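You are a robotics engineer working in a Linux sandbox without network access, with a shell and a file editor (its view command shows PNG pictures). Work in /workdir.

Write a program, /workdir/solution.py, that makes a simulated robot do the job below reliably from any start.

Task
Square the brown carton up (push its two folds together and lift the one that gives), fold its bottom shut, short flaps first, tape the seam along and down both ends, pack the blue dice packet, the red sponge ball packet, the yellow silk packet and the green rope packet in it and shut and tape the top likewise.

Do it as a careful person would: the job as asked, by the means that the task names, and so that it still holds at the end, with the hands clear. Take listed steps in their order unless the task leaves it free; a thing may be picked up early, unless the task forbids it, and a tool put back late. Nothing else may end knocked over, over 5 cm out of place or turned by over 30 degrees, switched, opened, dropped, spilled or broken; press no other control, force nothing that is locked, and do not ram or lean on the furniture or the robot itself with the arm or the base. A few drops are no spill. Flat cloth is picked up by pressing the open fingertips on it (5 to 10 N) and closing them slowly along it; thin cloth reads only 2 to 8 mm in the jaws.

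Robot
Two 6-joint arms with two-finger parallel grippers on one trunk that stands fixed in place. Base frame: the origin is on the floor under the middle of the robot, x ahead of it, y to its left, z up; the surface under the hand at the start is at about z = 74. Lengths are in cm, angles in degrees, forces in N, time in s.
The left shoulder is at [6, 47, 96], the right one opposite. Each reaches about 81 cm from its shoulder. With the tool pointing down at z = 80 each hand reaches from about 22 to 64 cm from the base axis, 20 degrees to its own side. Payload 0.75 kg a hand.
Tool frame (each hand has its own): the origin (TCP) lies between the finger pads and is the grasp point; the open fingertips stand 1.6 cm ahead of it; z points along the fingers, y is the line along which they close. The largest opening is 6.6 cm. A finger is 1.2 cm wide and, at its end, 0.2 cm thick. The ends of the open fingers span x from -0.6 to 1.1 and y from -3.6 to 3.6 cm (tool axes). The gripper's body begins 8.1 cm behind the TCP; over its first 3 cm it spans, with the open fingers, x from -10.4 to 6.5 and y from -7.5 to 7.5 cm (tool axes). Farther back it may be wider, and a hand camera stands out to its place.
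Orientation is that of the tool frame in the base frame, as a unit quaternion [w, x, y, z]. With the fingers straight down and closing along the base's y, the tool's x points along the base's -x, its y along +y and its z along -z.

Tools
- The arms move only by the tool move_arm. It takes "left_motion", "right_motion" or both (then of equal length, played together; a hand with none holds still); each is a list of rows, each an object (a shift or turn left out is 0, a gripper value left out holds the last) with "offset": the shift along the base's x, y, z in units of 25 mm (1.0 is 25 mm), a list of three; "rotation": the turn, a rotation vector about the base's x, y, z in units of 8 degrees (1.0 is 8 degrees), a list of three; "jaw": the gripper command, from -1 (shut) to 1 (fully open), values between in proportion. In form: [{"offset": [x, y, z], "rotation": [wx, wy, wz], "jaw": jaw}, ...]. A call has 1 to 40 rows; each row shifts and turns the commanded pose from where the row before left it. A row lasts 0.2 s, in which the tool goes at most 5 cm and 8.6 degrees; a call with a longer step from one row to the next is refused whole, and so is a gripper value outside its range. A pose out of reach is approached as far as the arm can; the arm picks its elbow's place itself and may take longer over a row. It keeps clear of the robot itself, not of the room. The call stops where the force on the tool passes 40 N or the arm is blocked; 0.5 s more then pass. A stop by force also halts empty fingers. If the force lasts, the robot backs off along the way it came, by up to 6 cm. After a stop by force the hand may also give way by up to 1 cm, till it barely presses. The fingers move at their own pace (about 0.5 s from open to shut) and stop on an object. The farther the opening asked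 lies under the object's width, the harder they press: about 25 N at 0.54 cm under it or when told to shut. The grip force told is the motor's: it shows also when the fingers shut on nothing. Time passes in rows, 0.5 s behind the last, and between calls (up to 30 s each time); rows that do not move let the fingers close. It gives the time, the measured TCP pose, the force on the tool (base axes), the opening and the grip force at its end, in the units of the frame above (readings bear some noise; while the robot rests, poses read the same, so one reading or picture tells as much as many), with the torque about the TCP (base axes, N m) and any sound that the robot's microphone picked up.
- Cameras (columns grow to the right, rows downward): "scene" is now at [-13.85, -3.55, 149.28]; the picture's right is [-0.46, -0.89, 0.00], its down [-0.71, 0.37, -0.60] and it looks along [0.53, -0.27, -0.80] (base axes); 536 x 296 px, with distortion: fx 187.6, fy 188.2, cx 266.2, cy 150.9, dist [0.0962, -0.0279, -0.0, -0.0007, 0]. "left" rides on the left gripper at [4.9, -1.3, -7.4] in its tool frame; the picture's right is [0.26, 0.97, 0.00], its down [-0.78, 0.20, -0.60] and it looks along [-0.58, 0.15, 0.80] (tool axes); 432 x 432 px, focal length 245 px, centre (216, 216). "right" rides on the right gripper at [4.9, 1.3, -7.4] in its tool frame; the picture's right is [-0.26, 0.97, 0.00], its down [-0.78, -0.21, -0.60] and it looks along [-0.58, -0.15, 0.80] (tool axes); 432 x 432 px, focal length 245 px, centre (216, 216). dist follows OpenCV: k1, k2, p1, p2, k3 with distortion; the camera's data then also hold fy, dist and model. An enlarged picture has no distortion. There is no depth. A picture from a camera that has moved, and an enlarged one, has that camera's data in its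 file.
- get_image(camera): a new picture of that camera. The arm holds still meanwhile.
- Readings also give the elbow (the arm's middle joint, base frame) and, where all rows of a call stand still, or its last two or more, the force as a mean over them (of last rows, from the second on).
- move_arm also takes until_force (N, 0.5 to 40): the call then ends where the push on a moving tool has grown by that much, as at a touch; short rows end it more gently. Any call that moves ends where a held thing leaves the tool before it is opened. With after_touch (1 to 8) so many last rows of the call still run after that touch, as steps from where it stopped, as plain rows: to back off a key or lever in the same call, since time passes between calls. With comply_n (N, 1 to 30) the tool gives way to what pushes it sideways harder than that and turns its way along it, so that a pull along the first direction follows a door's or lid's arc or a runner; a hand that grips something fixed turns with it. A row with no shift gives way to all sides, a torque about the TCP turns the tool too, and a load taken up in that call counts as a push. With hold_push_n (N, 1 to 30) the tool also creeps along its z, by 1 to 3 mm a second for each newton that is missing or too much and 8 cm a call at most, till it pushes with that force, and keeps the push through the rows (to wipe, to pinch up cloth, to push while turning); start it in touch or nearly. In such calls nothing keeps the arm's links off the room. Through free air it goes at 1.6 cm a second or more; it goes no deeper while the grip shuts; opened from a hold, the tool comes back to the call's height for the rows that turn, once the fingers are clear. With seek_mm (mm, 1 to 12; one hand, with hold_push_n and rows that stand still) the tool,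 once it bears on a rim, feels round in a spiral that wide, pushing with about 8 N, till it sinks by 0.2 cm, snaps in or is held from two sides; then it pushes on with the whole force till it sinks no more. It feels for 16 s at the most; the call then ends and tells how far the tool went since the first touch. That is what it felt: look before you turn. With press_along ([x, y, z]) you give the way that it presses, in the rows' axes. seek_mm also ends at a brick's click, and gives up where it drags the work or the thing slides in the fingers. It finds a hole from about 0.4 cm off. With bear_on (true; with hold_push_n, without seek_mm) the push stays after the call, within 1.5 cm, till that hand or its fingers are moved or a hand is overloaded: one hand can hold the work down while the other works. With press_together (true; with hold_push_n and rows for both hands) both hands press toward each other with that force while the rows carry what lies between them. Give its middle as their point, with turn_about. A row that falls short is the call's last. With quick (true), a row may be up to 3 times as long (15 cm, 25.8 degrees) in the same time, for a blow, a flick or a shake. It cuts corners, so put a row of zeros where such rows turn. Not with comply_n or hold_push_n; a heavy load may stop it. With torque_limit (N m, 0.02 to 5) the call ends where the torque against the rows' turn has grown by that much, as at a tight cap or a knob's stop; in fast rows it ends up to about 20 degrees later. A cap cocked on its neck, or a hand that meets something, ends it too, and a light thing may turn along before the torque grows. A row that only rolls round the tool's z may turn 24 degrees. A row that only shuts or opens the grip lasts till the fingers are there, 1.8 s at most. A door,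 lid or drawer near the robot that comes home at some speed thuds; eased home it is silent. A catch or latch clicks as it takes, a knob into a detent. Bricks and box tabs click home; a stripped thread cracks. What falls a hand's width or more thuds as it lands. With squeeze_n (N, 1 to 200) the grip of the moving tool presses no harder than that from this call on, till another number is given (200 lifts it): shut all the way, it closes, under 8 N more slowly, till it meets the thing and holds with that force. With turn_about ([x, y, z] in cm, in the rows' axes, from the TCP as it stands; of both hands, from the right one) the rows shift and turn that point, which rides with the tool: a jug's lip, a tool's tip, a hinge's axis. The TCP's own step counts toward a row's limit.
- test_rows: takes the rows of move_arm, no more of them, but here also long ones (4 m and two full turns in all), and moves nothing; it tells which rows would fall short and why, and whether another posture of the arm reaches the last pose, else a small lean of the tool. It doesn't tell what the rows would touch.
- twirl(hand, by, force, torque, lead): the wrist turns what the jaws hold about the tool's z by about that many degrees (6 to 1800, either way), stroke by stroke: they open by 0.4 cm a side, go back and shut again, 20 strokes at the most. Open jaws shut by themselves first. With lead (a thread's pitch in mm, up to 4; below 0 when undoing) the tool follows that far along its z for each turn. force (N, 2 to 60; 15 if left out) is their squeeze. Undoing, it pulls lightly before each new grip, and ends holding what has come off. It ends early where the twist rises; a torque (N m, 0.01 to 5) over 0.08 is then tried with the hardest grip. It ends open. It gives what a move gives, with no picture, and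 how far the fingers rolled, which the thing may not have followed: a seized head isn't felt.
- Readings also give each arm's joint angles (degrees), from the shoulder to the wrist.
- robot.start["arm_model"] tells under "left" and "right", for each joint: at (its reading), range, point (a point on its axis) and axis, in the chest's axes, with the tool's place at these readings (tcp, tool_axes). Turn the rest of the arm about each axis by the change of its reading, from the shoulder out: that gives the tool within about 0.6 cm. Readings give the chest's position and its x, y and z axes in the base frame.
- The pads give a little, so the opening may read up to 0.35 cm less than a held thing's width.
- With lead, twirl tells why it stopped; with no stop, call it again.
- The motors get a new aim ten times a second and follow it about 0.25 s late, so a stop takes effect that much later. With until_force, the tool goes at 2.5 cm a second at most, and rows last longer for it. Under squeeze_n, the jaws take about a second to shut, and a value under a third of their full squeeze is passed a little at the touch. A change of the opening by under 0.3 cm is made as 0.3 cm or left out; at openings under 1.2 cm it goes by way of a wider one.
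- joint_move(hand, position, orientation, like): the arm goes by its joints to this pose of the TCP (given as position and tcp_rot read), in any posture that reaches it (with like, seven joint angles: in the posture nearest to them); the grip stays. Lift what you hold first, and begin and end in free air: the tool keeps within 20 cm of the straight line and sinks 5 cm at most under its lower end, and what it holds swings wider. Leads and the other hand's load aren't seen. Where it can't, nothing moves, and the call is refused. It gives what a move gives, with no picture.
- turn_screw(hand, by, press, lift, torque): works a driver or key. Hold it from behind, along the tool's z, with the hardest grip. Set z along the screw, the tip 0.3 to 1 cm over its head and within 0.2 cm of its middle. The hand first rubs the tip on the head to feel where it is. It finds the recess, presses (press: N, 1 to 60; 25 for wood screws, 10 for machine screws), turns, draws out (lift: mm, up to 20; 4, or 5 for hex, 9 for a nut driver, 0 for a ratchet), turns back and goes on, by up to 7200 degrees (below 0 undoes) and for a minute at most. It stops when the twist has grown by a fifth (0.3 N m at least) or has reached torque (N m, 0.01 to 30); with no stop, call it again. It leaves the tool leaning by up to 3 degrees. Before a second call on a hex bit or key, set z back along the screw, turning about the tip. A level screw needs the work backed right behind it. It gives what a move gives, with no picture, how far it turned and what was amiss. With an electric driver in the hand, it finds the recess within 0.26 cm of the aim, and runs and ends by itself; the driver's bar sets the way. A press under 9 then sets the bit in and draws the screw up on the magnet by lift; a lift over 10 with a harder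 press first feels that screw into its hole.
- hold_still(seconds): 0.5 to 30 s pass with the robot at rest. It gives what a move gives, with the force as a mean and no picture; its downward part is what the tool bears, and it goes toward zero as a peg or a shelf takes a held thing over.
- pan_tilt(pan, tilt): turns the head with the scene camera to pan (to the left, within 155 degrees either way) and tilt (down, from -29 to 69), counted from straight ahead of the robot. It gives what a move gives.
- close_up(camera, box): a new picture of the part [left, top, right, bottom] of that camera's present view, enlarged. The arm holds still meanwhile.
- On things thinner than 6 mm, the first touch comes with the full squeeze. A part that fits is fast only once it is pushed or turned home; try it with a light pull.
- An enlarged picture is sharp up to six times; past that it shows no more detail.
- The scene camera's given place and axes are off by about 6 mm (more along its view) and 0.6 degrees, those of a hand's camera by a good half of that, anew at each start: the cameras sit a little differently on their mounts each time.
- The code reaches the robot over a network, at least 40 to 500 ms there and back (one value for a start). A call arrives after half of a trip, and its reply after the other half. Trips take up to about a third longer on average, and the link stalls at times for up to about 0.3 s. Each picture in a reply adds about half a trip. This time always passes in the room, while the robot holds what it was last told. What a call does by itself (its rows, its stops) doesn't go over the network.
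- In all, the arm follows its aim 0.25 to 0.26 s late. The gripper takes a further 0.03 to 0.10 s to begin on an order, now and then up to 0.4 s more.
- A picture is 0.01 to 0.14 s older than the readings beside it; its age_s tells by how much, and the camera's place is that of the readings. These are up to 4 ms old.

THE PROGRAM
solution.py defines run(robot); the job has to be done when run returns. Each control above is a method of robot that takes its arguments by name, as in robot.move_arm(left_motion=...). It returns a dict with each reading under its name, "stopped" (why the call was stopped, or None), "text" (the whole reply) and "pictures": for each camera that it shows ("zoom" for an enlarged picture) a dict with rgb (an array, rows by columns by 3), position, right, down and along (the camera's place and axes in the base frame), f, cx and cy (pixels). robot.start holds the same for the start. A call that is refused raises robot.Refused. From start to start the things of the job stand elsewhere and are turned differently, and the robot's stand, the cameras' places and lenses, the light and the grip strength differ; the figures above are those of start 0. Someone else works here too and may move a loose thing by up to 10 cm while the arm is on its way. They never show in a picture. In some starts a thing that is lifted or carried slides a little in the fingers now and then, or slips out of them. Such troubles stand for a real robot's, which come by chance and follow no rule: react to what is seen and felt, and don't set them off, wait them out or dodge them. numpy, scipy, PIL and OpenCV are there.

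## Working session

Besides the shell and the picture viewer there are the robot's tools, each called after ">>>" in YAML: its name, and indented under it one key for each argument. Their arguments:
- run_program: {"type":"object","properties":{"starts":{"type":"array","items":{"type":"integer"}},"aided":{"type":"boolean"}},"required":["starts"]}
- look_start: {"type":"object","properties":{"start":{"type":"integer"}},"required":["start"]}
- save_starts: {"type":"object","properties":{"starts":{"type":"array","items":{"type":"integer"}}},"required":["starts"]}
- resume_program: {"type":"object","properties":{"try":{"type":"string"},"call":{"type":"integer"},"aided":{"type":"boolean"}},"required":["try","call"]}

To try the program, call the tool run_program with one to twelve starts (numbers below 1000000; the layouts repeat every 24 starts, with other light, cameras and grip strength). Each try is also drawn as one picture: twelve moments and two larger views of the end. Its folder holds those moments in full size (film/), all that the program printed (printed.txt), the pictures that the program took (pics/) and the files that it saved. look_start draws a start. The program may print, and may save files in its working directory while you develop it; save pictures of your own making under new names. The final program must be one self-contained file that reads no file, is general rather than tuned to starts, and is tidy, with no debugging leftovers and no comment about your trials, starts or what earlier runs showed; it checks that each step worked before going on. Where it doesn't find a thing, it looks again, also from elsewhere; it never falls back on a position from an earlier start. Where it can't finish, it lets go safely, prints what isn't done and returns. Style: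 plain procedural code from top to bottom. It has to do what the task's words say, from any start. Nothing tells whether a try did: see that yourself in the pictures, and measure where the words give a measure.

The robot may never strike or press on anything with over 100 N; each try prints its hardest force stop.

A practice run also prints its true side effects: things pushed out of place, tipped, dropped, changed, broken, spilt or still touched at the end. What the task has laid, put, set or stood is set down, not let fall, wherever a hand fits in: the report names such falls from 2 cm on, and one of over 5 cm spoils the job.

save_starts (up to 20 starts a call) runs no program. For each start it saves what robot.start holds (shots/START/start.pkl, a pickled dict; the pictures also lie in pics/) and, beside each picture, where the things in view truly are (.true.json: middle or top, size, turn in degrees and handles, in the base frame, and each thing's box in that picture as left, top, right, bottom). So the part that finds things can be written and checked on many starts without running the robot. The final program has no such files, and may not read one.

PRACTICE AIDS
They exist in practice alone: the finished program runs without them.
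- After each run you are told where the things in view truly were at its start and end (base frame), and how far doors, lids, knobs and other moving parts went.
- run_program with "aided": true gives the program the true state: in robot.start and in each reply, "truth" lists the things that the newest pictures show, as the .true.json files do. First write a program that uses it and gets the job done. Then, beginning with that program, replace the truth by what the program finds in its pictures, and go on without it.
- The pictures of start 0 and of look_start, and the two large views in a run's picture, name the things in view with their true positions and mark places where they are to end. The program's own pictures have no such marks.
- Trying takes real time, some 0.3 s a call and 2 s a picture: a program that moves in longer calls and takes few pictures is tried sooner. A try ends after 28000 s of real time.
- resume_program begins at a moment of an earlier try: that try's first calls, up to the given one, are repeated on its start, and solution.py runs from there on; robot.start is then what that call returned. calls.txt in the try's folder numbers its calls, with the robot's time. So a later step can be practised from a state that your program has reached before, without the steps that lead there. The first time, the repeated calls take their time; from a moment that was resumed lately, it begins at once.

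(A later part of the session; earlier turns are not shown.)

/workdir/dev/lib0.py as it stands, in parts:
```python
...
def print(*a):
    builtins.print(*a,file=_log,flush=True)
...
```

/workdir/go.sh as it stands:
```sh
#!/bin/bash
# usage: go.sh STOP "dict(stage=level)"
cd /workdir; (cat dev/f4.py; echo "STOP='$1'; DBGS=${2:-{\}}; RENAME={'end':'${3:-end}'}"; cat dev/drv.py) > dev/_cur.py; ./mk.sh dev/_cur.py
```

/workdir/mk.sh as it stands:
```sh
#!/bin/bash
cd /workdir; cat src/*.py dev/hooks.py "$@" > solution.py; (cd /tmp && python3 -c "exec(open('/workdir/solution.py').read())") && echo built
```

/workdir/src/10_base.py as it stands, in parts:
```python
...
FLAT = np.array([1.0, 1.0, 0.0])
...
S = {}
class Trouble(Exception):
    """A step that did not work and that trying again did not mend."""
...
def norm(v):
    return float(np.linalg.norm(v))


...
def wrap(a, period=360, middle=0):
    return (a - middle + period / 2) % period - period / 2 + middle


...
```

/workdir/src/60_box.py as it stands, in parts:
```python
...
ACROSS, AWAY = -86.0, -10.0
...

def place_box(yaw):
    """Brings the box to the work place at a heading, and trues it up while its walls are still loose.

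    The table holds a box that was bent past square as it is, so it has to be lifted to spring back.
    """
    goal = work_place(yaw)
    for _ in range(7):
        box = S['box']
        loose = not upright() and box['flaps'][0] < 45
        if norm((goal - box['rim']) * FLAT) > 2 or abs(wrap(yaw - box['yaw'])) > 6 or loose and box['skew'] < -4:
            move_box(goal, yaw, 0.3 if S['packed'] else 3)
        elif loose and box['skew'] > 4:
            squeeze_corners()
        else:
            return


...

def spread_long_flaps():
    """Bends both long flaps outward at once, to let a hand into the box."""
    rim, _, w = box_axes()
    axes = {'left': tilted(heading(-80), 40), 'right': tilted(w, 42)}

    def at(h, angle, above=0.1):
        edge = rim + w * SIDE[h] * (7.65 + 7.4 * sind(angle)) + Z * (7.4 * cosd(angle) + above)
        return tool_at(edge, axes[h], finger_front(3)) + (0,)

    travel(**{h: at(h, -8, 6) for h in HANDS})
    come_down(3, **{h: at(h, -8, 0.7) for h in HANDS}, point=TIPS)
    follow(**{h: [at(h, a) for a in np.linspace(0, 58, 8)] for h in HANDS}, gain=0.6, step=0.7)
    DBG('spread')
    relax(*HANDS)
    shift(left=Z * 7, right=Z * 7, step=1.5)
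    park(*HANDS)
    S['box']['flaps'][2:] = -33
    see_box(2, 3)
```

View /workdir/view/a.png

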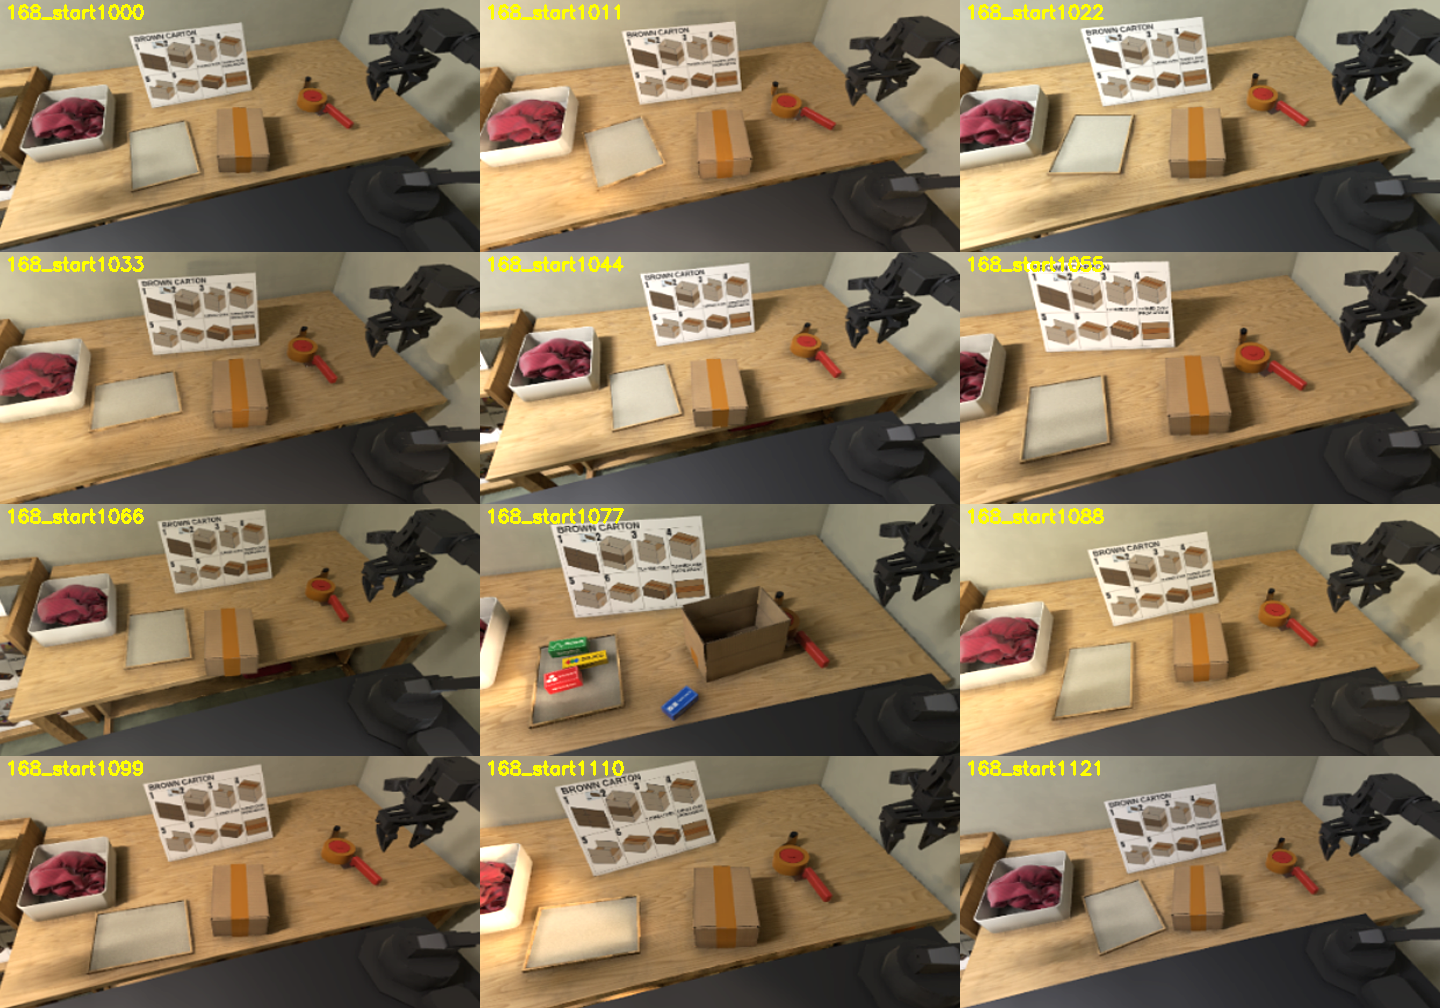

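```bash
cd /workdir && python3 - <<'E'
import glob,re,os
rows=[]
for f in sorted(glob.glob('runs/1[3-6]*_start*/log.txt')):
    L=open(f).read().splitlines()
    for i,l in enumerate(L):
        if '#### ck flare' in l and i>0:
            pre=[x for x in L[max(0,i-6):i] if ' box [' in x]
            post=[x for x in L[i+1:i+6] if ' box [' in x]
            if pre and post:
                a=re.search(r'box \[(.*?)\] (\S+)',pre[-1]); b=re.search(r'box \[(.*?)\] (\S+) .*?skew \S+ \[(.*?)\]',post[0])
                rows.append((f.split('/')[1],a.group(1).split()[:2],a.group(2),b.group(1).split()[:2],b.group(2),b.group(3).split()[2:]))
for r in rows: print(r[0],*r[1],r[2],'->',*r[3],r[4],r[5])
E
```

```text
139_start11 39.9 -15.7 -6 -> 40.3 -13.9 -4 ['-31', '-32']
139_start12 40. -16.1 -4 -> 40.4 -13.8 -6 ['-29', '-27']
139_start14 39.1 -15.3 -6 -> 39.8 -13.5 -7 ['-28', '-28']
139_start16 41.3 -15.7 -6 -> 41.9 -13.7 -6 ['-28', '-27']
139_start2 43.3 -15.3 -6 -> 43.4 -12.6 -9 ['-28', '-33']
139_start5 41.5 -16.5 -4 -> 42.2 -14.4 -4 ['-29', '-31']
139_start6 36.6 -14.4 -7 -> 37. -13.4 -8 ['-32', '-25']
139_start8 40.4 -16.1 -7 -> 40.9 -14.6 -6 ['-31', '-31']
139_start9 39.1 -19.3 -7 -> 39.4 -18.3 -7 ['-35', '-29']
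141_start0 39.3 -15.9 -7 -> 39.8 -14.5 -6 ['-30', '-28']
141_start10 42.2 -15.4 -5 -> 42.6 -13.5 -5 ['-28', '-27']
141_start14 40.6 -15.3 -5 -> 41.1 -13.5 -6 ['-29', '-27']
141_start17 41.2 -16.7 -6 -> 41.6 -14.3 -8 ['-28', '-32']
141_start18 42. -15.5 -5 -> 42.5 -13.8 -8 ['-27', '-25']
141_start19 40.8 -16.5 -5 -> 41.3 -14.6 -5 ['-30', '-30']
141_start20 41.8 -16. -7 -> 42.2 -14.4 -5 ['-33', '-30']
141_start21 43. -16. -9 -> 43.3 -15.2 -9 ['-35', '-31']
141_start3 41.7 -16.1 -6 -> 42.3 -14. -6 ['-29', '-29']
141_start4 41.5 -16.1 -6 -> 41.8 -14.8 -5 ['-34', '-33']
146_start11 43. -16.6 -6 -> 43.5 -15.3 -6 ['-34', '-31']
146_start12 39.5 -16.4 -4 -> 39.9 -14.1 -2 ['-30', '-30']
146_start13 40.3 -16.4 -6 -> 40.9 -14.4 -7 ['-31', '-28']
146_start15 40.4 -16.8 -7 -> 40.8 -14.7 -7 ['-31', '-26']
146_start17 39.2 -16.7 -6 -> 39.6 -14.6 -6 ['-29', '-29']
146_start2 41.3 -16.2 -5 -> 41.9 -14. -6 ['-28', '-29']
146_start20 40.6 -16.3 -10 -> 41.2 -14.5 -10 ['-30', '-30']
146_start21 41.7 -16.5 -6 -> 42.1 -15. -6 ['-31', '-33']
146_start22 36.2 -16.7 -3 -> 36.9 -14.2 -2 ['-28', '-30']
146_start23 39.7 -16.3 -5 -> 40.3 -14.4 -4 ['-28', '-29']
146_start5 39.8 -15.5 -7 -> 40.4 -14. -7 ['-29', '-28']
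146_start8 40.6 -16.1 -6 -> 41. -14.5 -6 ['-31', '-33']
151_start25 39.9 -16.4 -6 -> 40.2 -14.7 -6 ['-29', '-33']
151_start26 41.1 -16.5 -7 -> 41.7 -14.5 -5 ['-29', '-30']
151_start31 38.8 -16.1 -3 -> 39. -13.6 -6 ['-24', '-27']
151_start35 42. -16.4 -6 -> 42. -14.5 -7 ['-32', '-31']
151_start36 40.6 -16.3 -5 -> 40.7 -13.4 -9 ['-26', '-30']
151_start37 39.9 -16. -5 -> 40.4 -14.1 -5 ['-29', '-30']
151_start40 41.8 -16.6 -5 -> 42.3 -14.4 -5 ['-28', '-28']
151_start41 42.3 -16.7 -4 -> 42.7 -14.3 -5 ['-27', '-31']
151_start47 36.2 -15.7 -6 -> 36.4 -13.9 -7 ['-27', '-28']
155_start48 41.2 -15.8 -10 -> 41.6 -14.2 -9 ['-32', '-30']
155_start51 43.4 -16.1 -6 -> 43.8 -14.2 -4 ['-29', '-28']
155_start52 42.3 -16. -6 -> 42.4 -14.4 -5 ['-32', '-36']
155_start53 39.3 -16. -6 -> 39.9 -13.8 -8 ['-27', '-29']
155_start55 37. -16. -5 -> 37.5 -13.4 -8 ['-25', '-28']
155_start57 39.7 -19.3 -8 -> 40.3 -18.2 -9 ['-35', '-31']
155_start58 40.6 -16.1 -9 -> 40.9 -13.9 -10 ['-26', '-27']
155_start59 41.3 -16.5 -5 -> 41.9 -14.5 -5 ['-31', '-33']
155_start61 41.6 -16.1 -6 -> 42.2 -14. -5 ['-28', '-30']
155_start62 40.8 -15.9 -6 -> 41.3 -14. -6 ['-29', '-28']
155_start65 38.5 -15.3 -8 -> 39. -13.6 -8 ['-31', '-28']
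160_start73 39.2 -16.1 -7 -> 39.5 -14.7 -6 ['-33', '-28']
160_start74 41.9 -16.4 -8 -> 42.2 -14.3 -8 ['-27', '-28']
160_start80 39.3 -16. -7 -> 39.6 -14.7 -6 ['-29', '-31']
160_start84 38.9 -15.7 -7 -> 39.5 -13.9 -8 ['-28', '-27']
160_start87 41.7 -16.4 -7 -> 42.2 -14.1 -6 ['-28', '-30']
160_start88 39.9 -16.2 -6 -> 40.5 -14.1 -6 ['-28', '-28']
160_start90 42.7 -16.6 -4 -> 42.9 -15.6 -8 ['-27', '-25']
160_start91 39.7 -16.1 -6 -> 40. -14.4 -6 ['-30', '-29']
160_start94 37.8 -16.2 -5 -> 38.2 -13.7 -8 ['-27', '-30']
160_start95 40.7 -16.6 -5 -> 41.1 -14.6 -5 ['-27', '-28']
```

```bash
cd /workdir && cat dev/drv.py dev/f4.py | cut -c1-200; cat dev/hooks.py | cut -c1-200 | head -120
```

```text
def run(robot):
    if robot.start['time_s']>0: name=autoresume(robot); name=RENAME.get(name,name)
    else: begin(robot); name=STEPS[0]
    try:
        for k in range(STEPS.index(name),len(STEPS)):
            n=STEPS[k]
            if n!=name: stage(n)
            if n==STOP: return
            D['stage']=n; D['dbg']=DBGS.get(n,0); globals()['s_'+n]()
        stage('end')
    except Trouble as e: log('TROUBLE',e)

def s_cal(): calibrate()
def s_survey(): survey()
def s_room(): make_room()
def s_square(): square_up()
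def s_stand(): D['at']=level(work_place(ACROSS),86); stand_up()
def s_short(): D['at']=S['box']['rim']; fold_short_flaps()
def s_tuck(): D['at']=S['box']['rim']; tuck_short_flaps()
def s_long(): D['at']=S['box']['rim']; fold_long_flaps()
def s_tape(): D['at']=S['box']['rim']; tape_seam()
def s_flip(): D['at']=level(S['box']['rim'],87); turn_over()
def s_flare(): spread_long_flaps()
def s_pack(): pack(); tr('packet')
s_short2,s_tuck2,s_long2,s_tape2=s_short,s_tuck,s_long,s_tape
def s_home(): slide_gun(*S['gun home'])
STEPS=['cal','survey','room','square','stand','short','tuck','long','tape','flip','flare','pack','short2','tuck2','long2','tape2','home']


# ================================================================ DEV
import re, pickle, builtins, time, sys, glob, traceback
np.set_printoptions(precision=1, suppress=True, linewidth=200)
_log = open('log.txt', 'w')
D = {'n': 0, 'T': {}, 'pics': []}
def log(*a):
    builtins.print(f"[{D['n']}]", *a, file=_log, flush=True)
def _truth(r):
    for t in r.get('truth') or []: D['T'][t['name']] = t
def call(name, **args):
    r = getattr(S['robot'], name)(**args)
    D['n'] += 1
    if 'left_position' in r: S['reply'] = r
    _truth(r)
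    if name in ('close_up', 'get_image'):
        f = sys._getframe(1); st = []
        while f and len(st) < 5: st.append(f.f_code.co_name); f = f.f_back
        pic = list(r['pictures'].values())[0]
        rec = dict(n=D['n'], by=st, tag=D.get('tag'), stage=D.get('stage'), cam=args['camera'], pic={k: v for k, v in pic.items()}, T={k: dict(v) for k, v in D['T'].items()},
                   seen=[t['name'] for t in r.get('truth') or []], reply={k: v for k, v in S['reply'].items() if k not in ('pictures', 'truth', 'arm_model')},
                   S={k: v for k, v in S.items() if k not in ('robot', 'reply', 'scene', 'back', 'sights', 'heard')})
        pickle.dump(rec, open(f"p{D['n']:04d}.pkl", 'wb'))
    elif 'text' in r:
        extra = [l for l in r['text'].split('\n') if l and not l.startswith(('time_s', 'left_', 'right_', 'chest', 'head', 'left joints', 'right joints', 'stops so far', 'stopped in'))]
        ex = ' / '.join(extra)
        if r.get('stopped') and 'until_force' not in args: log('  STOP', re.sub(r'the force on the tool passed its limit|\(the readings.*', '', str(r['stopped']))[11:90], sys._getframe(2).f_code.co_na
        ex = re.sub(r'hand out of reach, approached as far as the arm can: |\(1 is at the shoulder\)', '', ex)
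        if ex and ('short by' in ex or ('heard' in ex and 'heard: rip' not in ex) or D.get('verbose')): log('  >>', ex[:160])
    return r
def show(tag='', hands=HANDS):
    r = S['reply']; s = f"{tag} t={r['time_s']}"
    for h in hands:
        p, R = pose(h); cp, cR = aim(h)
        s += f" | {h[0]} p{p} e{p-cp} a{norm(rotvec(R@cR.T)):.1f} F{vec(*r[h+'_wrist_force'])} g{gap(h)}"
    log(s)
def ck(name):
    pickle.dump(({k: v for k, v in S.items() if k not in ('robot', 'reply')}, dict({k: D[k] for k in ('n', 'T')}, where=[S['reply'][h + '_position'] for h in HANDS], time=S['reply']['time_s'])), open(
    log(f'#### ck {name} t={S["reply"]["time_s"]}')
def resume(robot, run, name):
    s, d = pickle.load(open(glob.glob(f'/workdir/runs/{run:03d}_*/ck_{name}.pkl')[0], 'rb'))
    S.update(dict(crept=set())); S.update(s); D.update(d); S['robot'] = robot; S['reply'] = robot.start; _truth(robot.start)
def ang():
    o = [''.join(w[0] for w in n.split()[2:]) + f"={t['now']:.0f}" for n, t in sorted(D['T'].items()) if 'now' in t]
    c = D['T'].get('brown carton')
    log('     A', ' '.join(o), *([c['centre'], c['yaw'], c['tilt']] if c else []))
def tr(*names):
    for n, t in D['T'].items():
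        if any(k in n for k in names): log('     T', n.replace('brown carton', 'bc'), t.get('centre', t.get('top')), *[f'{k}={t[k]}' for k in ('yaw', 'tilt', 'now') if k in t])
_call0 = call
def call(name, **args):
    old = {k: vec(*t['centre']) for k, t in D['T'].items() if 'centre' in t}
    r = _call0(name, **args)
    for t in r.get('truth') or []:
        n = t['name']
        if n in old and n in D.get('seen', ()) and ('packet' in n or n in ('brown carton', 'red tape gun', 'stock tray', 'carton leaflet')):
            d = norm(vec(*t['centre']) - old[n]); near = min(norm(pose(h)[0] - old[n]) for h in HANDS)
            held = n == 'brown carton' or gap('right') < 5 or gap('left') < 5
            if d > 1.0 and (not held or n in ('stock tray', 'carton leaflet')): log('  MOVED', n, old[n], t['centre'], f'hand {near:.0f}', [f.name for f in traceback.extract_stack()[-5:-1]])
    D['seen'] = [t['name'] for t in r.get('truth') or []]
    return r
def traced(name, after=None):
    f = globals()[name]
    def g(*a, **k):
        r = f(*a, **k)
        if after: after(r, *a, **k)
        else: log(name, r if r is not None else '')
        return r
    globals()[name] = g
def _cmp(name, r, t, period, fix=None):
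    if r is None: log(name, 'NOT FOUND'); return
    if t is None: log(name, r[0], f'{r[1]:.0f}'); return
    c = vec(*t['centre']) + (fix(t) if fix else 0)
    log(name, r[0], f'{r[1]:.0f}', 'err', (r[0] - c)[:2], f"{wrap(r[1] - t['yaw'], period):.0f}")
traced('find_flat', lambda r: _cmp('flat', r, D['T'].get('brown carton'), 360, lambda t: heading(t['yaw']) * 7.5))
traced('find_gun', lambda r: _cmp('gun' if not r or r[2] == 0 else f'gun !! FACE {r[2]}', r, D['T'].get('red tape gun'), 360))
traced('find_packet', lambda r, n, *a: _cmp(n, r, ([t for k, t in D['T'].items() if k.startswith(n) and 'packet' in k] or [None])[0], 180))
traced('fit_errors', lambda r, v: log('cal', r[0], f'{r[1]:.2f}'))
traced('touch_down', lambda r, h, *a: log('touch', h, r, f'tip z {min((pose(h)[0] + FINGERS[[0,1,2,3,8,9,10,11]] * vec(1, gap(h) / 6.6 + .03, 1) @ pose(h)[1].T)[:, 2]):.2f}'))
def stage(name):
    D['stage'] = name; ck(name)

def DBG(tag, *a, half=22, at=None):
    if not D.get('dbg'): return
    show(f'{tag} {[np.round(x,1).tolist() if not isinstance(x,dict) else x for x in a] if a else ""}')
    if D['dbg'] > 1:
        c = D['T'].get('brown carton'); P = at if at is not None else D.get('at', vec(40, -18, 82))
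        look_at(P, half)
    ang()

def autoresume(robot):
    best = None
    for f in glob.glob('/workdir/runs/*/ck_*.pkl'):
        d, name = f.rsplit('/', 1); name = name[3:-4]
        if int(d.split('/')[-1][:3]) < 55: continue
        l = [l for l in open(d + '/log.txt') if f'#### ck {name} t=' in l]
        if not l: continue
        dt = abs(float(l[-1].split(' t=')[1]) - robot.start['time_s'])
        if dt > 8: continue
        s, dd = pickle.load(open(f, 'rb'))
        e = sum(norm(vec(*w) - robot.start[h + '_position']) for h, w in zip(HANDS, dd.get('where', [s['aim'][h][0] for h in HANDS]))) + 0.1 * dt
        if best is None or e < best[0]: best = (e, s, dd, d, name)
    e, s, dd, d, name = best
    S.update(crept=set(), bearing={}); S['hand looks'] = False; S.update(s); S.get('box', {}).setdefault('strip', False); D.update(dd); S['robot'] = robot; S['reply'] = robot.start; _truth(robot.start
    return name

def true_box():
    T = D['T']; a = vec(*T['brown carton']['centre']); c = T['brown carton']; b = S['box']
    P = {n[13:]: t for n, t in T.items() if n.startswith('brown carton ') and n in D['seen']}
    yaw = wrap(c['yaw'], 180, b['yaw']); u = heading(yaw); w = np.cross(Z, u)
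    bw = [t['now'] for n, t in P.items() if n == 'back wall'] + [180 - t['now'] for n, t in P.items() if n in ('left wall', 'right wall')]
    back = [vec(*P['back wall']['centre'])] if 'back wall' in P else [vec(*t['pivot']) for n, t in P.items() if n.startswith('back') and 'flap' in n and not b.get('lying')]
    skew = b.get('skew', 0)
    if back:
        m = (a + back[0]) / 2; d = back[0] - a
        skew = -wrap(bearing(d) - yaw - 90, 180) if not b.get('lying') else np.degrees(np.arctan2(d @ u, d[2]))
    else: m = a + w * 7.65 * np.sign((b['rim'] - a) @ w)
    flaps = b['flaps'].copy()
    if not b.get('lying'):
```

```bash
cd /workdir && python3 - <<'E'
import re
p='src/60_box.py'; s=open(p).read()
s=s.replace('''def place_box(yaw):
    """Brings''','''def place_box(yaw, slack=2.0):
    """Brings''')
s=s.replace("if norm((goal - box['rim']) * FLAT) > 2 or abs(wrap(yaw - box['yaw'])) > 6 or loose and box['skew'] < -4:",
"if norm((goal - box['rim']) * FLAT) > slack or abs(wrap(yaw - box['yaw'])) > 3 * slack or loose and box['skew'] < -4:")
s=s.replace('''def spread_long_flaps():
    """Bends both long flaps outward at once, to let a hand into the box."""''','''def push_flaps_out():
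    """Bends both long flaps outward at once, so that the box stays put."""''')
s=s.rstrip('\n')+'''


def spread_long_flaps():
    """Makes room for a hand in the box."""
    for attempt in range(4):
        place_box(AWAY, 2 if attempt else 3.5)
        push_flaps_out()
        if max(S['box']['flaps'][2:]) < -19:
            return
    raise Trouble('the long flaps do not stay spread')
'''
open(p,'w').write(s)
E
cat src/70_tape.py
```

```text
# ---------------------------------------------------------------- taping

# For a strip that starts at the far end (1) or the near one (-1): where the pads take the handle in the gun's axes,
# the hand's roll on it, and how far the lifted gun then swivels about the pads. For the far end the handle comes to
# bear on the hand; for the near one it has to swing clear of it, or the wrist could not get there.
GUN_GRIPS = {1: (vec(-4.8, -1.8, -1.1), 180, 48), -1: (vec(-10.4, -1.8, -0.5), 0, 82)}
PADS = vec(0.3, 0, 1.2)

# Tries at a strip: how far to the left of the seam, how far down the end, and the torque that presses the roller on.
STRIPS = ((-0.4, 5.6, 1.0), (0.3, 6.0, 1.25), (-1.1, 5.2, 1.0), (-0.4, 6.5, 1.25))


class Dropped(Trouble):
    """The tape gun has left the jaws."""


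def gun_in_hand(swivel, slide=0.0, depth=0.0, twist=0.0):
    """The roller's middle and the gun's axes in the right tool's frame."""
    spot, roll, _ = S['hold']
    G = rot(Z, roll - 180) @ rot(vec(0, 1, 0), -swivel) @ rot(Z, twist) @ np.diag([1.0, -1.0, -1.0])
    return PADS + G @ (GUN_ROLLER - spot - vec(slide, 0, depth)), G


def measure_gun():
    """Finds how the gun sits in the jaws, from its red handle and its orange tape."""
    p, R = pose('right')
    cam = look_at(p + R @ (S['grip'][0] - S['grip'][1] @ (GUN_ROLLER + vec(3, 0, 0))), 19)
    maps = colours(cam['rgb'])
    clear = 1 - maps['robot']
    red, orange = (2 * maps['red'] - 1) * clear, (2 * maps['orange'] - 1) * (1 - maps['red']) * clear
    area = (cam['f'] / norm(p - cam['place'])) ** 2
    loose = vec(20, 1, 1, 1.2)

    def score(x):
        roller, G = gun_in_hand(*x)
        handle, *tape = (p + (roller + (solid - GUN_ROLLER) @ G.T) @ R.T for solid in (GUN_HANDLE, GUN_ROLL, GUN_TAPE))
        fit = (silhouette(cam, [handle]) * red).sum() + (silhouette(cam, tape) * orange).sum()
        return fit / area - 0.5 * norm((x - S['seat']) / loose) ** 2

    first = max((S['seat'] + vec(a, 0, 0, 0) for a in range(-50, 26, 2)), key=score)
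    S['seat'], best = climb(score, first, vec(2, 0.7, 0.5, 1.5))
    S['grip'] = gun_in_hand(*S['seat'])
    return best


def hanging(lined_up):
    """The right hand's pose with the gun hanging low over the table, turned for its strip or as it is laid down."""
    spot, roll, swivel = S['hold']
    p = vec(49, S['box']['rim'][1] - 37, TABLE + 3.7 + (15.35 - spot[0]) * sind(swivel) + 2.5 * cosd(swivel))
    return p, tilted(heading(bearing(p - shoulder('right'))), 0, -85 if lined_up else roll - 20)


def gun_grip(place, yaw, tilt=5.0):
    spot, roll, _ = S['hold']
    return tool_at(place + rot(Z, yaw) @ spot, tilted(heading(yaw), tilt, roll), PADS)


def holds_gun():
    return 1.4 < gap('right') < 3.3


def mind_gun():
    if not holds_gun():
        raise Dropped('the tape gun slipped out of the jaws')


def carry_gun(goal, step=2, turn=5):
    mind_gun()
    travel(right=goal, step=step, turn=turn)
    mind_gun()


def lift_gun():
    """Lets the gun swivel down in the jaws as it is lifted."""
    S['busy'].add('right')
    S['seat'] = vec(S['hold'][2], 0, 0, 0)
    S['grip'] = gun_in_hand(*S['seat'])
    shift(right=Z * 8, step=1, still=3)
    shift(right=Z * (hanging(False)[0] - aim('right')[0])[2], step=2, still=3)
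    carry_gun(hanging(False))


def swivel_gun():
    """Tips the hand so that a gun which the pads hold too stiffly swivels the rest of the way."""
    measure_gun()
    lack = max(0, S['hold'][2] - S['seat'][0])
    p, R = hanging(True)
    carry_gun((p, R @ rot(vec(0, -1, 0), lack)))
    S['seat'][0] += lack
    S['grip'] = gun_in_hand(*S['seat'])


def let_gun_go():
    jaws('right', 5.6)
    relax('right')
    shift(right=Z * 12, step=2)
    park('right')
    S['busy'].discard('right')


def put_gun_back(turned_over=False):
    """Sets the gun's head down first and draws the handle down after it.

    A gun that is turned over hangs with its head backward, so the hand tilts that forward till it has landed.
    """
    place, yaw = S['gun rest']
    length, slid = 15.35 - S['hold'][0][0] - S['seat'][1], max(0, S['seat'][2] - 0.8)

    def at(slope):
        tilt = np.interp(slope, (20, 55), (0, 50)) * turned_over
        ahead = length * max(0, 1 - 1.25 * cosd(slope)) - 0.08 * tilt
        height = length * sind(slope) + (2.2 + slid) * cosd(slope) - 1.7
        return gun_grip(place + heading(yaw) * ahead + Z * height, yaw, 5 + tilt)

    way, goal = [at(a) for a in np.linspace(min(90, S['seat'][0] + 10), 9, 8)], gun_grip(place + Z * slid, yaw)
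    carry_gun(hanging(False), 4, 8)
    for height in (0, 1, 2):
        carry_gun(raised(way[0], 2 + height))
        if move(right=[raised(w, height) for w in way] + [raised(goal, 1.5)], step=1, still=2):
            break
    mind_gun()
    move(right=goal, step=0.3, until_force=12)
    DBG('laid', at=goal[0])
    let_gun_go()


def pick_gun_up(place, yaw, face):
    """Takes a fallen gun by the end of its handle, so that it hangs straight and can be laid down either way up.

    False if the hand cannot get there.
    """
    spot = GUN_GRIPS[-1][0]

    def grip(roll, lean, tilt):
        return tool_at(place + rot(Z, yaw) @ (spot * vec(1, cosd(face), 1)),
                       rot(heading(yaw), lean) @ tilted(heading(yaw), tilt, roll), PADS)

    options = [(roll, lean, tilt) for roll in (0, 180) for lean in range(-32, 33, 8) for tilt in range(-20, 21, 10)]
    k, fault = roomiest([grip(*option) for option in options])
    DBG('fallen', options[k], fault)
    if fault > 1.5:
        return False
    p, R = grip(*options[k])
    travel(right=[(level(p - R[:, 2] * 18, 102), R, 5.3), (p - R[:, 2] * 10, R)], still=2)
    place, yaw = gun_near(place, yaw, face)
    p, R = grip(*options[k])
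    follow(right=[(p - R[:, 2] * back, R) for back in (8, 5, 2.5, 1, 0)], gain=0.8, step=1.2, still=1)
    jaws('right', 0, 6)
    DBG('gripped', at=p)
    mind_gun()
    S['hold'] = spot, (options[k][0] + face) % 360, 90
    shift(right=Z * 1.5 - R[:, 2] * FLAT * 8, step=1)
    lift_gun()
    return True


def drag_gun(place, yaw):
    """Drags a fallen gun past the box toward its resting place, with the fingertips on its roll."""
    roll = level(place + heading(yaw) * 3.5, TABLE + 6.5)
    drag(roll, vec(roll[0], min(roll[1], S['box']['rim'][1] - 22), 0), S['gun rest'][0])


def tip_gun(place, yaw, face):
    """Slides a gun that stands on edge to its resting place and rolls it onto its plate. False if that is too far."""
    pitch, height = GUN_FACES[face]
    handle = rot(vec(0, -1, 0), pitch) @ rot(vec(1, 0, 0), face) @ vec(-9, -1.8, 0)
    rest, rest_yaw = S['gun rest']

    def grip(t, turn, roll):
        a = yaw + np.clip(wrap(rest_yaw - yaw), -90, 90) * t
        foot = level(place + (rest - place) * t + heading(a) * handle[0], TABLE) + heading(a + face) * 2.5
        B = rot(heading(a), -turn * np.sign(face))
        spot = foot + B @ (Z * (height + handle[2]) - heading(a + face) * 2.5)
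        return tool_at(spot, B @ tilted(heading(a), 5, roll), PADS)

    steps = ((0, 0), (0.5, 0), (1, 0), (1, 16), (1, 32), (1, 48))
    way = min(([grip(*step, roll) for step in steps] for roll in (0, 180)), key=lambda way: max(cramp(*w) for w in way))
    DBG('tip', [cramp(*w) for w in way], at=place)
    if norm(place - rest) > 18 or max(cramp(*w) for w in way) > 3:
        return False
    travel(right=raised(way[0], 15) + (6.6,))
    come_down(6, right=way[0])
    jaws('right', 0, 5)
    move(right=way, step=0.8, turn=4, still=2)
    DBG('tipped', at=place)
    jaws('right', 6.6, 5)
    shift(right=-aim('right')[1][:, 2] * 5, step=1)
    park('right')
    return True


def tidy_gun():
    """Sees to it that the gun lies hub up at its resting place."""
    for _ in range(7):
        place, yaw, face = insist('the tape gun', find_gun)
        if face == 0 and gun_is_handy(place, yaw, 4):
            return place, yaw
        try:
            if face == 0 and norm(place - S['gun rest'][0]) < 13 and abs(wrap(yaw - S['gun rest'][1])) < 60:
                slide_gun(*S['gun rest'])
            elif abs(face) != 90 and pick_gun_up(place, yaw, face):
                put_gun_back(face == 180)
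            elif abs(face) != 90 or not tip_gun(place, yaw, face):
                drag_gun(place, yaw)
        except Dropped:
            let_gun_go()
    raise Trouble('I cannot lay the fallen tape gun back')


def take_gun():
    for _ in range(4):
        place, yaw = tidy_gun()
        S['hold'] = GUN_GRIPS[S['end']]
        grip = gun_grip(place, yaw)
        travel(right=raised(grip, 14) + (5.3,))
        follow(right=[raised(grip, z) for z in (11, 9)], step=1.2, still=1)
        come_down(5, right=gun_grip(*gun_near(place, yaw, 0)))
        jaws('right', 0, 6)
        DBG('gripped', at=grip[0])
        if holds_gun() and gun_lies_at(place, yaw):
            return lift_gun()
        let_gun_go()
    raise Trouble('I cannot take the tape gun')


def roller():
    p, R = pose('right')
    return p + R @ S['grip'][0]


def roller_at(place, lean, cant=0.0):
    """The right hand's pose for a place of the roller.

    That is counted from the middle of the rim: toward the end where the strip starts, to the left and up.
    The handle leans the way that the strip runs, and cants to the right. Pressing on a wall cocks it in
    the jaws, which the hand makes up for there.
    """
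    rim, u, w = box_axes()
    out, (roller, G) = u * S['end'], S['grip']
    gun = rot(u, cant) @ rot(-w * S['end'], lean) @ np.column_stack([-Z, out, -w * S['end']])
    gun = gun @ rot(vec(1, 0, 0), 5 if place[2] < 0.5 else 0)
    return tool_at(rim + np.column_stack([out, w, Z]) @ place, gun @ G.T, roller)


def roll_along(way, lean, cant=0.0, push=0.0, **options):
    """Leads the roller through some places, with the hand's lag made up for.

    The push aims beyond the wall. In that direction the soft wrist is left to give way, which presses the roller on
    and also swivels the gun a little to the right.
    """
    _, u, w = box_axes()
    for place in way:
        mind_gun()
        p, R = roller_at(vec(*place) + vec(-push, 0.2 * max(push, 0), 0), lean, cant)
        goal = p + R @ S['grip'][0]
        move(right=tool_at(goal + S['lag'], turned(S['twist']) @ R, S['grip'][0]), step=0.6, turn=2.5, **options)
        miss, askew = goal - roller(), rotvec(R @ pose('right')[1].T)
        if push:
            miss = u * (u @ (p - pose('right')[0])) + w * (w @ miss) / 2 + Z * miss[2]
            askew -= w * (w @ askew)
        S['lag'] = np.clip(S['lag'] + 0.6 * miss * (FLAT if 'hold_push_n' in options else 1), -4, 4)
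        S['twist'] = np.clip(S['twist'] + 0.6 * askew, -12, 12)
        DBG_ROLL(vec(*place), lean, push)


def bring_gun(aside):
    """Holds the roller just off an end of the box. Gives the gun's lean and cant there."""
    lean = 3 if upright() else -1 if S['end'] > 0 else -3
    height = S['end'] - 1
    S.update(lag=np.zeros(3), twist=np.zeros(3))
    carry_gun(hanging(True), 4, 8)
    if S['end'] < 0:
        swivel_gun()
    carry_gun(roller_at(vec(15.5, -18, height + 2), lean, 8))
    measure_gun()
    cant = next((k for k in range(10) if stretch('right', *roller_at(vec(12.6, 0, -1), lean, k)) < 58
                 and inverse('right', *roller_at(vec(12.6, 0, -1), lean, k))[4] < 119), 10)
    DBG('cant', cant)
    move(right=roller_at(vec(15.5, aside, height), lean, cant + 3), step=2, still=2)
    roll_along([(15.5, aside, height)] * 2, lean, cant + 2)
    measure_gun()
    return lean, cant


def roll_up_end(aside, depth, torque, lean, cant):
    """Starts a strip well down an end of the box and rolls it up to the rim. Gives the push there."""
    def load():
        return -S['end'] * box_axes()[2] @ S['reply']['right_torque']

    roll_along([(14.8, aside, z) for z in (S['end'] - 2, -3.5, 1 - depth, -depth)], lean, cant)
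    for push in np.arange(-1, 5.7, 0.6):
        roll_along([(12.6, aside, -depth)], lean, cant, push, still=2)
        if load() > torque - 0.15:
            break
    for z in np.linspace(-depth, -0.7, 7)[1:]:
        roll_along([(12.6, aside, z)], lean, cant, push, still=2)
        push = np.clip(push + np.clip(torque - load(), -0.4, 0.4), 0.3, 6)
    return push


def roll_along_seam(aside, lean, cant, push):
    """Goes on from the far end over the rim and along the seam. The left hand makes way for it halfway."""
    press = {'hold_push_n': 6, 'press_along': [0, 0, -1]}
    roll_along([(12.6, aside, 0)], lean + 3, cant, push / 2)
    S['lag'] *= vec(0.5, 0.5, 1)
    roll_along([(12.4, aside, 1.5)], 7, cant)
    roll_along([(11.6, aside, 3)], 11, cant / 2)
    roll_along([(10.8, aside, 4)], 15)
    measure_gun()

    # The roller may slip off while it presses the tape on the rim, so it is set down once more behind that.
    roll_along([(10.6, aside, z) for z in (3.3, 2.3)], 15)
    roll_along([(10.6, aside, 1.6)], 15, still=9, **press)
    roll_along([(10.6, aside, 5), (9, aside, 4.5), (9, aside, 3.3), (9, aside, 2.3)], 15)
    roll_along([(9, aside, 1.6)], 15, still=9, **press)
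    roll_along([(x, aside, 1.6) for x in (8, 6.8, 5.2)], 15, **press)
    S['box']['strip'] = True
    let_up('left')
    hold_top(0, 5.5, 0, 10)
    measure_gun()
    top = roller()[2]
    for x in (3.2, 1.3, -0.6, -2.5, -4.4, -6.3, -8.2, -9.4, -10.3):
        roll_along([(x, aside, 1.6)], 15, **press)
        if roller()[2] < top - 0.6:
            break


def lay_strip(end, seam, aside, depth, torque):
    """Tapes one end of the box, and the seam after it if asked. Taking the gun aside snaps the tape off.

    A gun that has slid out to the fingertips would fall at the first push, so it is laid down to be taken anew.
    False if the gun slid or fell.
    """
    S['end'] = end
    if 'left' not in S['busy']:
        hold_top(*((-4.5, 0, 6.6, 18) if end > 0 else (2, 2.5, 6.6, 17)))
    see_box()
    _, u, w = box_axes()
    try:
        take_gun()
        stance = bring_gun(aside)
        firm = S['seat'][2] < 2
        if firm:
            push = roll_up_end(aside, depth, torque, *stance)
            if seam:
                roll_along_seam(aside, *stance, push)
            shift(right=Z * 10 if seam else u * end * (push + 3) - Z * 0.5, step=1)
        shift(right=-w * 18, step=1.5)
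        carry_gun(hanging(True))
        reset_aim('right')
        put_gun_back()
    except Dropped:
        let_gun_go()
        leave_top()
        tidy_gun()
        if S['box']['strip']:
            see_box()
        else:
            S['box'] = insist('the box', likeliest_box, dict(S['box'], flaps=vec(90, 90, 50, 50)), S['box'])
            fold_long_flaps()
        return False
    if firm:
        leave_top()
        see_box()
    return firm


def shows_tape(cam, first, last, contrast=0.12):
    """Whether a picture shows tape all the way from one point of the box to another, by its left edge."""
    line = np.linspace(first, last, int(norm(last - first) * 5))
    across = np.outer(np.arange(-1.2, 6, 0.1), box_axes()[2])
    red = sample(colours(cam['rgb'])['r'], project(cam, line[:, None] + across))
    step = max((red[:, k:k + 12].mean(1) - red[:, k + 18:k + 30].mean(1) for k in range(42)), key=np.mean)
    log('   taped', np.round(100 * ndimage.uniform_filter1d(step, 4)).astype(int)[::max(1, len(line) // 14)])
    return ndimage.uniform_filter1d(step, 4).min() > contrast


def is_taped(end, seam):
    """Looks at the seam or at an end. On the upright box the tape there has to meet the bottom's."""
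    rim, u, w = box_axes()
    tail = [rim + u * end * 11.4 - Z * depth for depth in (1, 6 if upright() else 4.7)]
    if seam:
        return shows_tape(look_at(rim - u * 3, 14), rim + u * 10.2 + Z * 0.2, rim - u * 10.2 + Z * 0.2)
    if end < 0:
        return shows_tape(look_at(rim - u * 3, 14), *tail)
    R = pointing(w * cosd(35) - Z * sind(35), u)
    travel(right=[(rim + u * 15.5 - w * k + Z * z, R) for k, z in ((15, 12), (7, 2))], still=2)
    cam = hand_view('right')
    shift(right=Z * 10 - w * 8)
    park('right')
    return shows_tape(cam, *tail, contrast=0.04)


def tape_seam():
    """Tapes the flaps that the left hand holds down.

    The jaws can only press the roller on an end with the gun hanging, so each end gets a strip that starts there.
    """
    for end, seam in ((1, True), (1, False), (-1, False)):
        laid = slips = 0
        while 'left' in S['busy'] or not is_taped(end, seam):
            if laid == len(STRIPS):
                raise Trouble('the tape does not stick all the way')
            if slips == 9:
                raise Trouble('the tape gun keeps slipping')
            if lay_strip(end, seam, *STRIPS[laid]):
                laid += 1
            else:
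                slips += 1
    S['box']['taped'] = True
```

```bash
cd /workdir && sed -n 120,200p dev/hooks.py | cut -c1-220; cat dev/sm.py | cut -c1-220
```

```text
    if not b.get('lying'):
        for n, t in P.items():
            d = vec(*t.get('centre', m)) - m
            if 'flap' in n and ('bottom' in n) == (b['rim'][2] > 88):
                k = (0 if d @ u > 0 else 1) if n.split()[0] in ('left', 'right') else (2 if d @ w > 0 else 3)
                flaps[k] = t['now']
    return dict(rim=level(m, b['rim'][2]), yaw=yaw, skew=skew, flaps=flaps, wall=180 - bw[0] if bw else 90, tilt=c['tilt'], z=m[2])
def _see_truth():
    b = S['box']; look_at(level(b['rim'], b['rim'][2] - 3), 22); t = true_box()
    log('box', t['rim'], f"{t['yaw']:.0f}", t['flaps'], f"skew {t['skew']:.0f} tilt {t['tilt']} z {t['z']:.1f}")
    b.update(rim=t['rim'], yaw=t['yaw'], flaps=t['flaps'], skew=t['skew'])
if 'see_box' not in globals(): see_box = _see_truth
_call1 = call
def call(name, **args):
    r = _call1(name, **args)
    if name == 'move_arm' and D.get('dbg') == 3 and not D['stage'].startswith('tape') and min(pose(h)[0][2] for h in HANDS) < D.get('zmax', 97) and not any(f.name in ('come_down','travel','touch_down') for f in traceback
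        look_at(D.get('at', vec(40, -18, 82)), D.get('half', 22))
        s = ''
        for h in HANDS:
            if h + '_motion' in args:
                p, R = pose(h); s += f" {h[0]}{p + R @ TIPS} F{np.round(vec(*S['reply'][h + '_wrist_force'])).astype(int)}"
        T = D['T']; o = [''.join(w[0] for w in n.split()[2:]) + f"={t['now']:.0f}" for n, t in sorted(T.items()) if 'now' in t and n in D['seen'] and abs(t['now']) > 3 and n.split()[2:] not in (['back', 'wall'],)]
        c = T.get('brown carton'); log(s, *o, c['centre'], c['yaw'], c['tilt'])
    return r

def true_gun():
    g = D['T']['red tape gun']; G = vec(*g['centre']); d = G - vec(*g['handles'][0]); y = -pose('right')[1][:, 1]
    n = unit(np.cross(d, y)); gx = rot(n, -np.degrees(np.arctan2(1.8, 9.3))) @ unit(d); gy = np.cross(n, gx)
    return G + 14.1 * gx - 5 * gy, np.column_stack([gx, gy, n])
def _gun_truth():
    p, R = pose('right'); look_at(p + R @ S['grip'][0] * 0.5, 19); c, G = true_gun()
    S['grip'] = R.T @ (c - p), R.T @ G; log('gun in hand', S['grip'][0], 'gx', S['grip'][1][:, 0].round(2).tolist(), 'model', gun_in_hand(45)[0], gun_in_hand(45)[1][:, 0].round(2).tolist())
if 'measure_gun' not in globals(): measure_gun = _gun_truth
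def DBG_ROLL(place, lean, lag):
    if not D.get('dbg'): return
    rim, u, w = box_axes(); B = np.column_stack([u, w, Z]); p, R = pose('right')
    s = 'RIP' if heard('rip') else ''
    if D['dbg'] > 2:
        look_at(level(rim, rim[2] + 2), 20); c = D['T']['brown carton']; g = D['T']['red tape gun']; s += f" gun {g['tilt']} {g['yaw']:.0f}"
    log(f" {(place - rim) @ B} {lean} est {(roller() - rim) @ B} lag {lag @ B} skew {rotvec(R @ roller_at(place, lean)[1].T) @ B} tw {S['twist'] @ B} F{np.round(force('right') @ B).astype(int)}", s)
traced('measure_gun', lambda r: log('seat', S['seat'], f'{r:.0f}', 'true tilt', D['T']['red tape gun']['tilt'], 'est %.1f' % (90 - abs(np.degrees(np.arcsin((pose('right')[1] @ S['grip'][1])[2, 2]))))))

traced('packet_near', lambda r, h, n, *a: _cmp(h + ' sees ' + n, r, ([t for k, t in D['T'].items() if k.startswith(n) and 'packet' in k] or [None])[0], 180))

def DBG_FLIP(point, goals):
    if not D.get('dbg'): return
    rim, u, w = box_axes(); B = np.column_stack([u, w, Z])
    log('  flip', point, *[f"{h[0]} {(pose(h)[0] - g[0]) @ B} {rotvec(pose(h)[1] @ g[1].T) @ B} F{force(h) @ w:.0f}" for h, g in goals.items()])

def from_picture(robot, run, n):
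    r = pickle.load(open(f'/workdir/runs/{run}/p{n:04d}.pkl', 'rb'))
    cks = [pickle.load(open(f, 'rb')) for f in glob.glob(f'/workdir/runs/{run}/ck_*.pkl')]
    s, d = max((c for c in cks if c[1]['n'] <= n), key=lambda c: c[1]['n'])
    S['hand looks'] = False; S['bearing'] = {}; S.update(s); S.update(r['S']); D.update(n=n, T=r['T'], stage='tape', seen=r['seen']); S['robot'] = robot; S['reply'] = robot.start

def _box_after(r, cam, expected, *a):
    f, fit = r; keep = S.get('box'); S['box'] = f
    try:
        t = true_box(); e = '' if f['lying'] else f"err {(f['rim'] - t['rim'])[:2]}"
        log('box', f['rim'], f"{f['yaw']:.0f} fit {fit:.2f}", e, f"{f['yaw'] - t['yaw']:.0f} skew {f['skew']:.0f}/{t['skew']:.0f}", f['flaps'].round().astype(int), t['flaps'].round().astype(int), *([f"wall {t['wall']:.0f
    except Exception as e: log('box', f, fit)
    S['box'] = keep
traced('fit_box', _box_after)
_tg1 = true_gun
def true_gun():
    g = D['T']['red tape gun']; G = vec(*g['centre']); d = unit(G - vec(*g['handles'][0])); n0 = _tg1()[1][:, 2]
    if abs(d[2]) > 0.85: return _tg1()
    n = min((rot(d, a) @ n0 for a in np.arange(-25, 25, 0.25)), key=lambda n: abs(n[2] - cosd(g['tilt'])))
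    gx = rot(n, -np.degrees(np.arctan2(1.8, 9.3))) @ d; A = np.column_stack([gx, np.cross(n, gx), n])
    return G + A @ GUN_ROLLER, A

traced('gun_lies_at', lambda r, *a: r or log('gun moved')); traced('is_taped', lambda r, *a: log('is_taped', a, r)); traced('gun_near', lambda r, *a: _cmp('gun near', r, D['T'].get('red tape gun'), 360)); traced('push_fo

def troller():
    look_at(level(S['box']['rim'], S['box']['rim'][2] + 4), 24); t = true_box(); c, G = true_gun()
    u = heading(t['yaw']); B = np.column_stack([u, np.cross(Z, u), Z]); p, R = pose('right'); g = R.T @ G
    rim0 = D.setdefault('rim0', t['rim'])
    return dict(r=(c - t['rim']) @ B, lean=np.degrees(np.arctan2(G[:, 0] @ u, -G[2, 0])), side=np.degrees(np.arcsin(G[:, 0] @ B[:, 1])),
                sw=np.degrees(np.arctan2(g[2, 0], g[0, 0])), pry=np.degrees(np.arcsin(g[1, 0])), box=((t['rim'] - rim0) @ B)[:2], yaw=t['yaw'], tilt=t['tilt'], B=B)
def gun_yaw(u):
    g = D['T']['red tape gun']; G = pose('right')[1] @ S['grip'][1]; dd = vec(*g['centre']) - vec(*g['handles'][0])
import sys,re,glob,os
# compact summary of the anomalies in runs
pat=sys.argv[1] if len(sys.argv)>1 else sorted(glob.glob('/workdir/runs/*'))[-1].split('/')[-1][:3]
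for d in sorted(glob.glob(f'/workdir/runs/{pat}*'),key=lambda d:(d.split('/')[-1][:3],int(d.split('start')[-1]))):
    if not os.path.exists(d+'/log.txt'): print(d,'no log'); continue
    out=[]; stage=''; count={}
    def flush():
        many={k:v for k,v in count.items() if v>{'flat':2,'push_folds':1,'box':{'square':1,'stand':1,'short':2,'tuck':2,'long':2,'tape':4,'flip':1,'flare':1,'pack':2,'short2':2,'tuck2':2,'long2':2,'tape2':4}.get(stage,1)
        if many: out.append(f'{stage}: {many}')
        count.clear()
    for l in open(d+'/log.txt'):
        l=re.sub(' +',' ',l.strip()).replace('[ ','['); m=re.match(r'\[(\d+)\] (.*)',l)
        if not m: continue
        n,t=m.groups(); k=t.split()[0] if t.split() else ''
        if t.startswith('#### ck'): flush(); stage=t.split()[2]; last=n; continue
        if ' sees ' in t: k='sees'
        if t.startswith('gun near'): k='gun near'
        count[k]=count.get(k,0)+1
        bad=k in('STOP','TROUBLE','MOVED','!!') or 'NOT FOUND' in t or 'gun moved' in t or 'TILT' in t or ('heard' in t and 'snap' not in t and not (stage=='flip' and 'thud' in t)) or (k=='push_folds' and 'None' in t)
        e=re.search(r'short by ([\d.]+) cm and ([\d.]+)',t)
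        if e and (float(e[1])>2.5 or float(e[2])>5): bad=True
        e=re.search(r'err \[(\S+) (\S+) ?\] (-?\d+)',t)
        if e and (max(abs(float(e[1])),abs(float(e[2])))>1.6 or abs(int(e[3]))>5): bad=True
        if k=='is_taped': count.setdefault('T',0); out.append(f"{stage} {t[9:].replace(' ','').replace('True','T').replace('False','F')}") if (t.endswith('False') and (not t.startswith('is_taped (-1') or count.get('wall'
        if k=='cal' and float(t.split()[-1])>0.4: bad=True
        if bad: out.append(f'{stage} [{n}] {t[:135]}')
    flush()
    ends=re.findall(r'\[(\d+)\] #### ck (\w+)',open(d+'/log.txt').read())
    print('==',d.split('/')[-1],' '.join(f'{b}:{a}' for a,b in ends if len(sys.argv)>2 or b in('square','stand','short','long','tape','flip','pack','short2','long2','tape2','end')))
    seen=set()
    for o in out:
        key=re.sub(r'[-\d.]+','',o)
        if key in seen and 'box' not in o: continue
        seen.add(key); print('  ',o)
    pr=open(d+'/printed.txt').read().strip() if os.path.exists(d+'/printed.txt') else ''
    if 'Traceback' in pr or 'Stopped' in pr: print('   PRINTED',pr[-400:])
```

```bash
cd /workdir && python3 - <<'E'
import glob,re,collections
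C=collections.defaultdict(lambda:[0,0,0,0])
for f in sorted(glob.glob('runs/1[3-6]*_start*/log.txt')):
    t=open(f).read()
    if '#### ck survey' not in t or '#### ck flare' not in t: continue
    k=int(f.split('/')[1].split('start')[1])%24
    C[k][0]+=1
    C[k][1]+=sum(1 for m in re.finditer(r'seat \[(.*?)\]',t) if float(m.group(1).split()[2])>1.8)
    C[k][2]+=len(re.findall(r'MOVED \w+ .*packet',t))
    C[k][3]+=sum(1 for m in re.finditer(r'sits (\S+) \[(.*?)\]',t) if float(m.group(1))<0.4 or max(abs(float(x)) for x in m.group(2).split())>18)
for k in sorted(C): print(k,C[k],end=' | ')
E
./go.sh end "dict(flip=3)"
```

```text
0 [2, 0, 6, 1] | 1 [2, 0, 2, 0] | 2 [4, 0, 2, 0] | 3 [2, 0, 7, 0] | 4 [2, 0, 10, 0] | 5 [3, 0, 1, 0] | 6 [1, 0, 0, 0] | 7 [2, 0, 3, 0] | 8 [3, 0, 2, 0] | 9 [2, 0, 4, 0] | 10 [2, 0, 6, 0] | 11 [4, 0, 50, 1] | 12 [4, 0, 9, 0] | 13 [3, 2, 1, 0] | 14 [3, 0, 10, 0] | 15 [2, 0, 7, 0] | 16 [3, 0, 9, 0] | 17 [4, 0, 4, 0] | 18 [2, 0, 0, 0] | 19 [2, 0, 0, 0] | 20 [2, 0, 10, 0] | 21 [2, 0, 28, 0] | 22 [2, 0, 4, 0] | 23 [3, 0, 34, 0] | built
```

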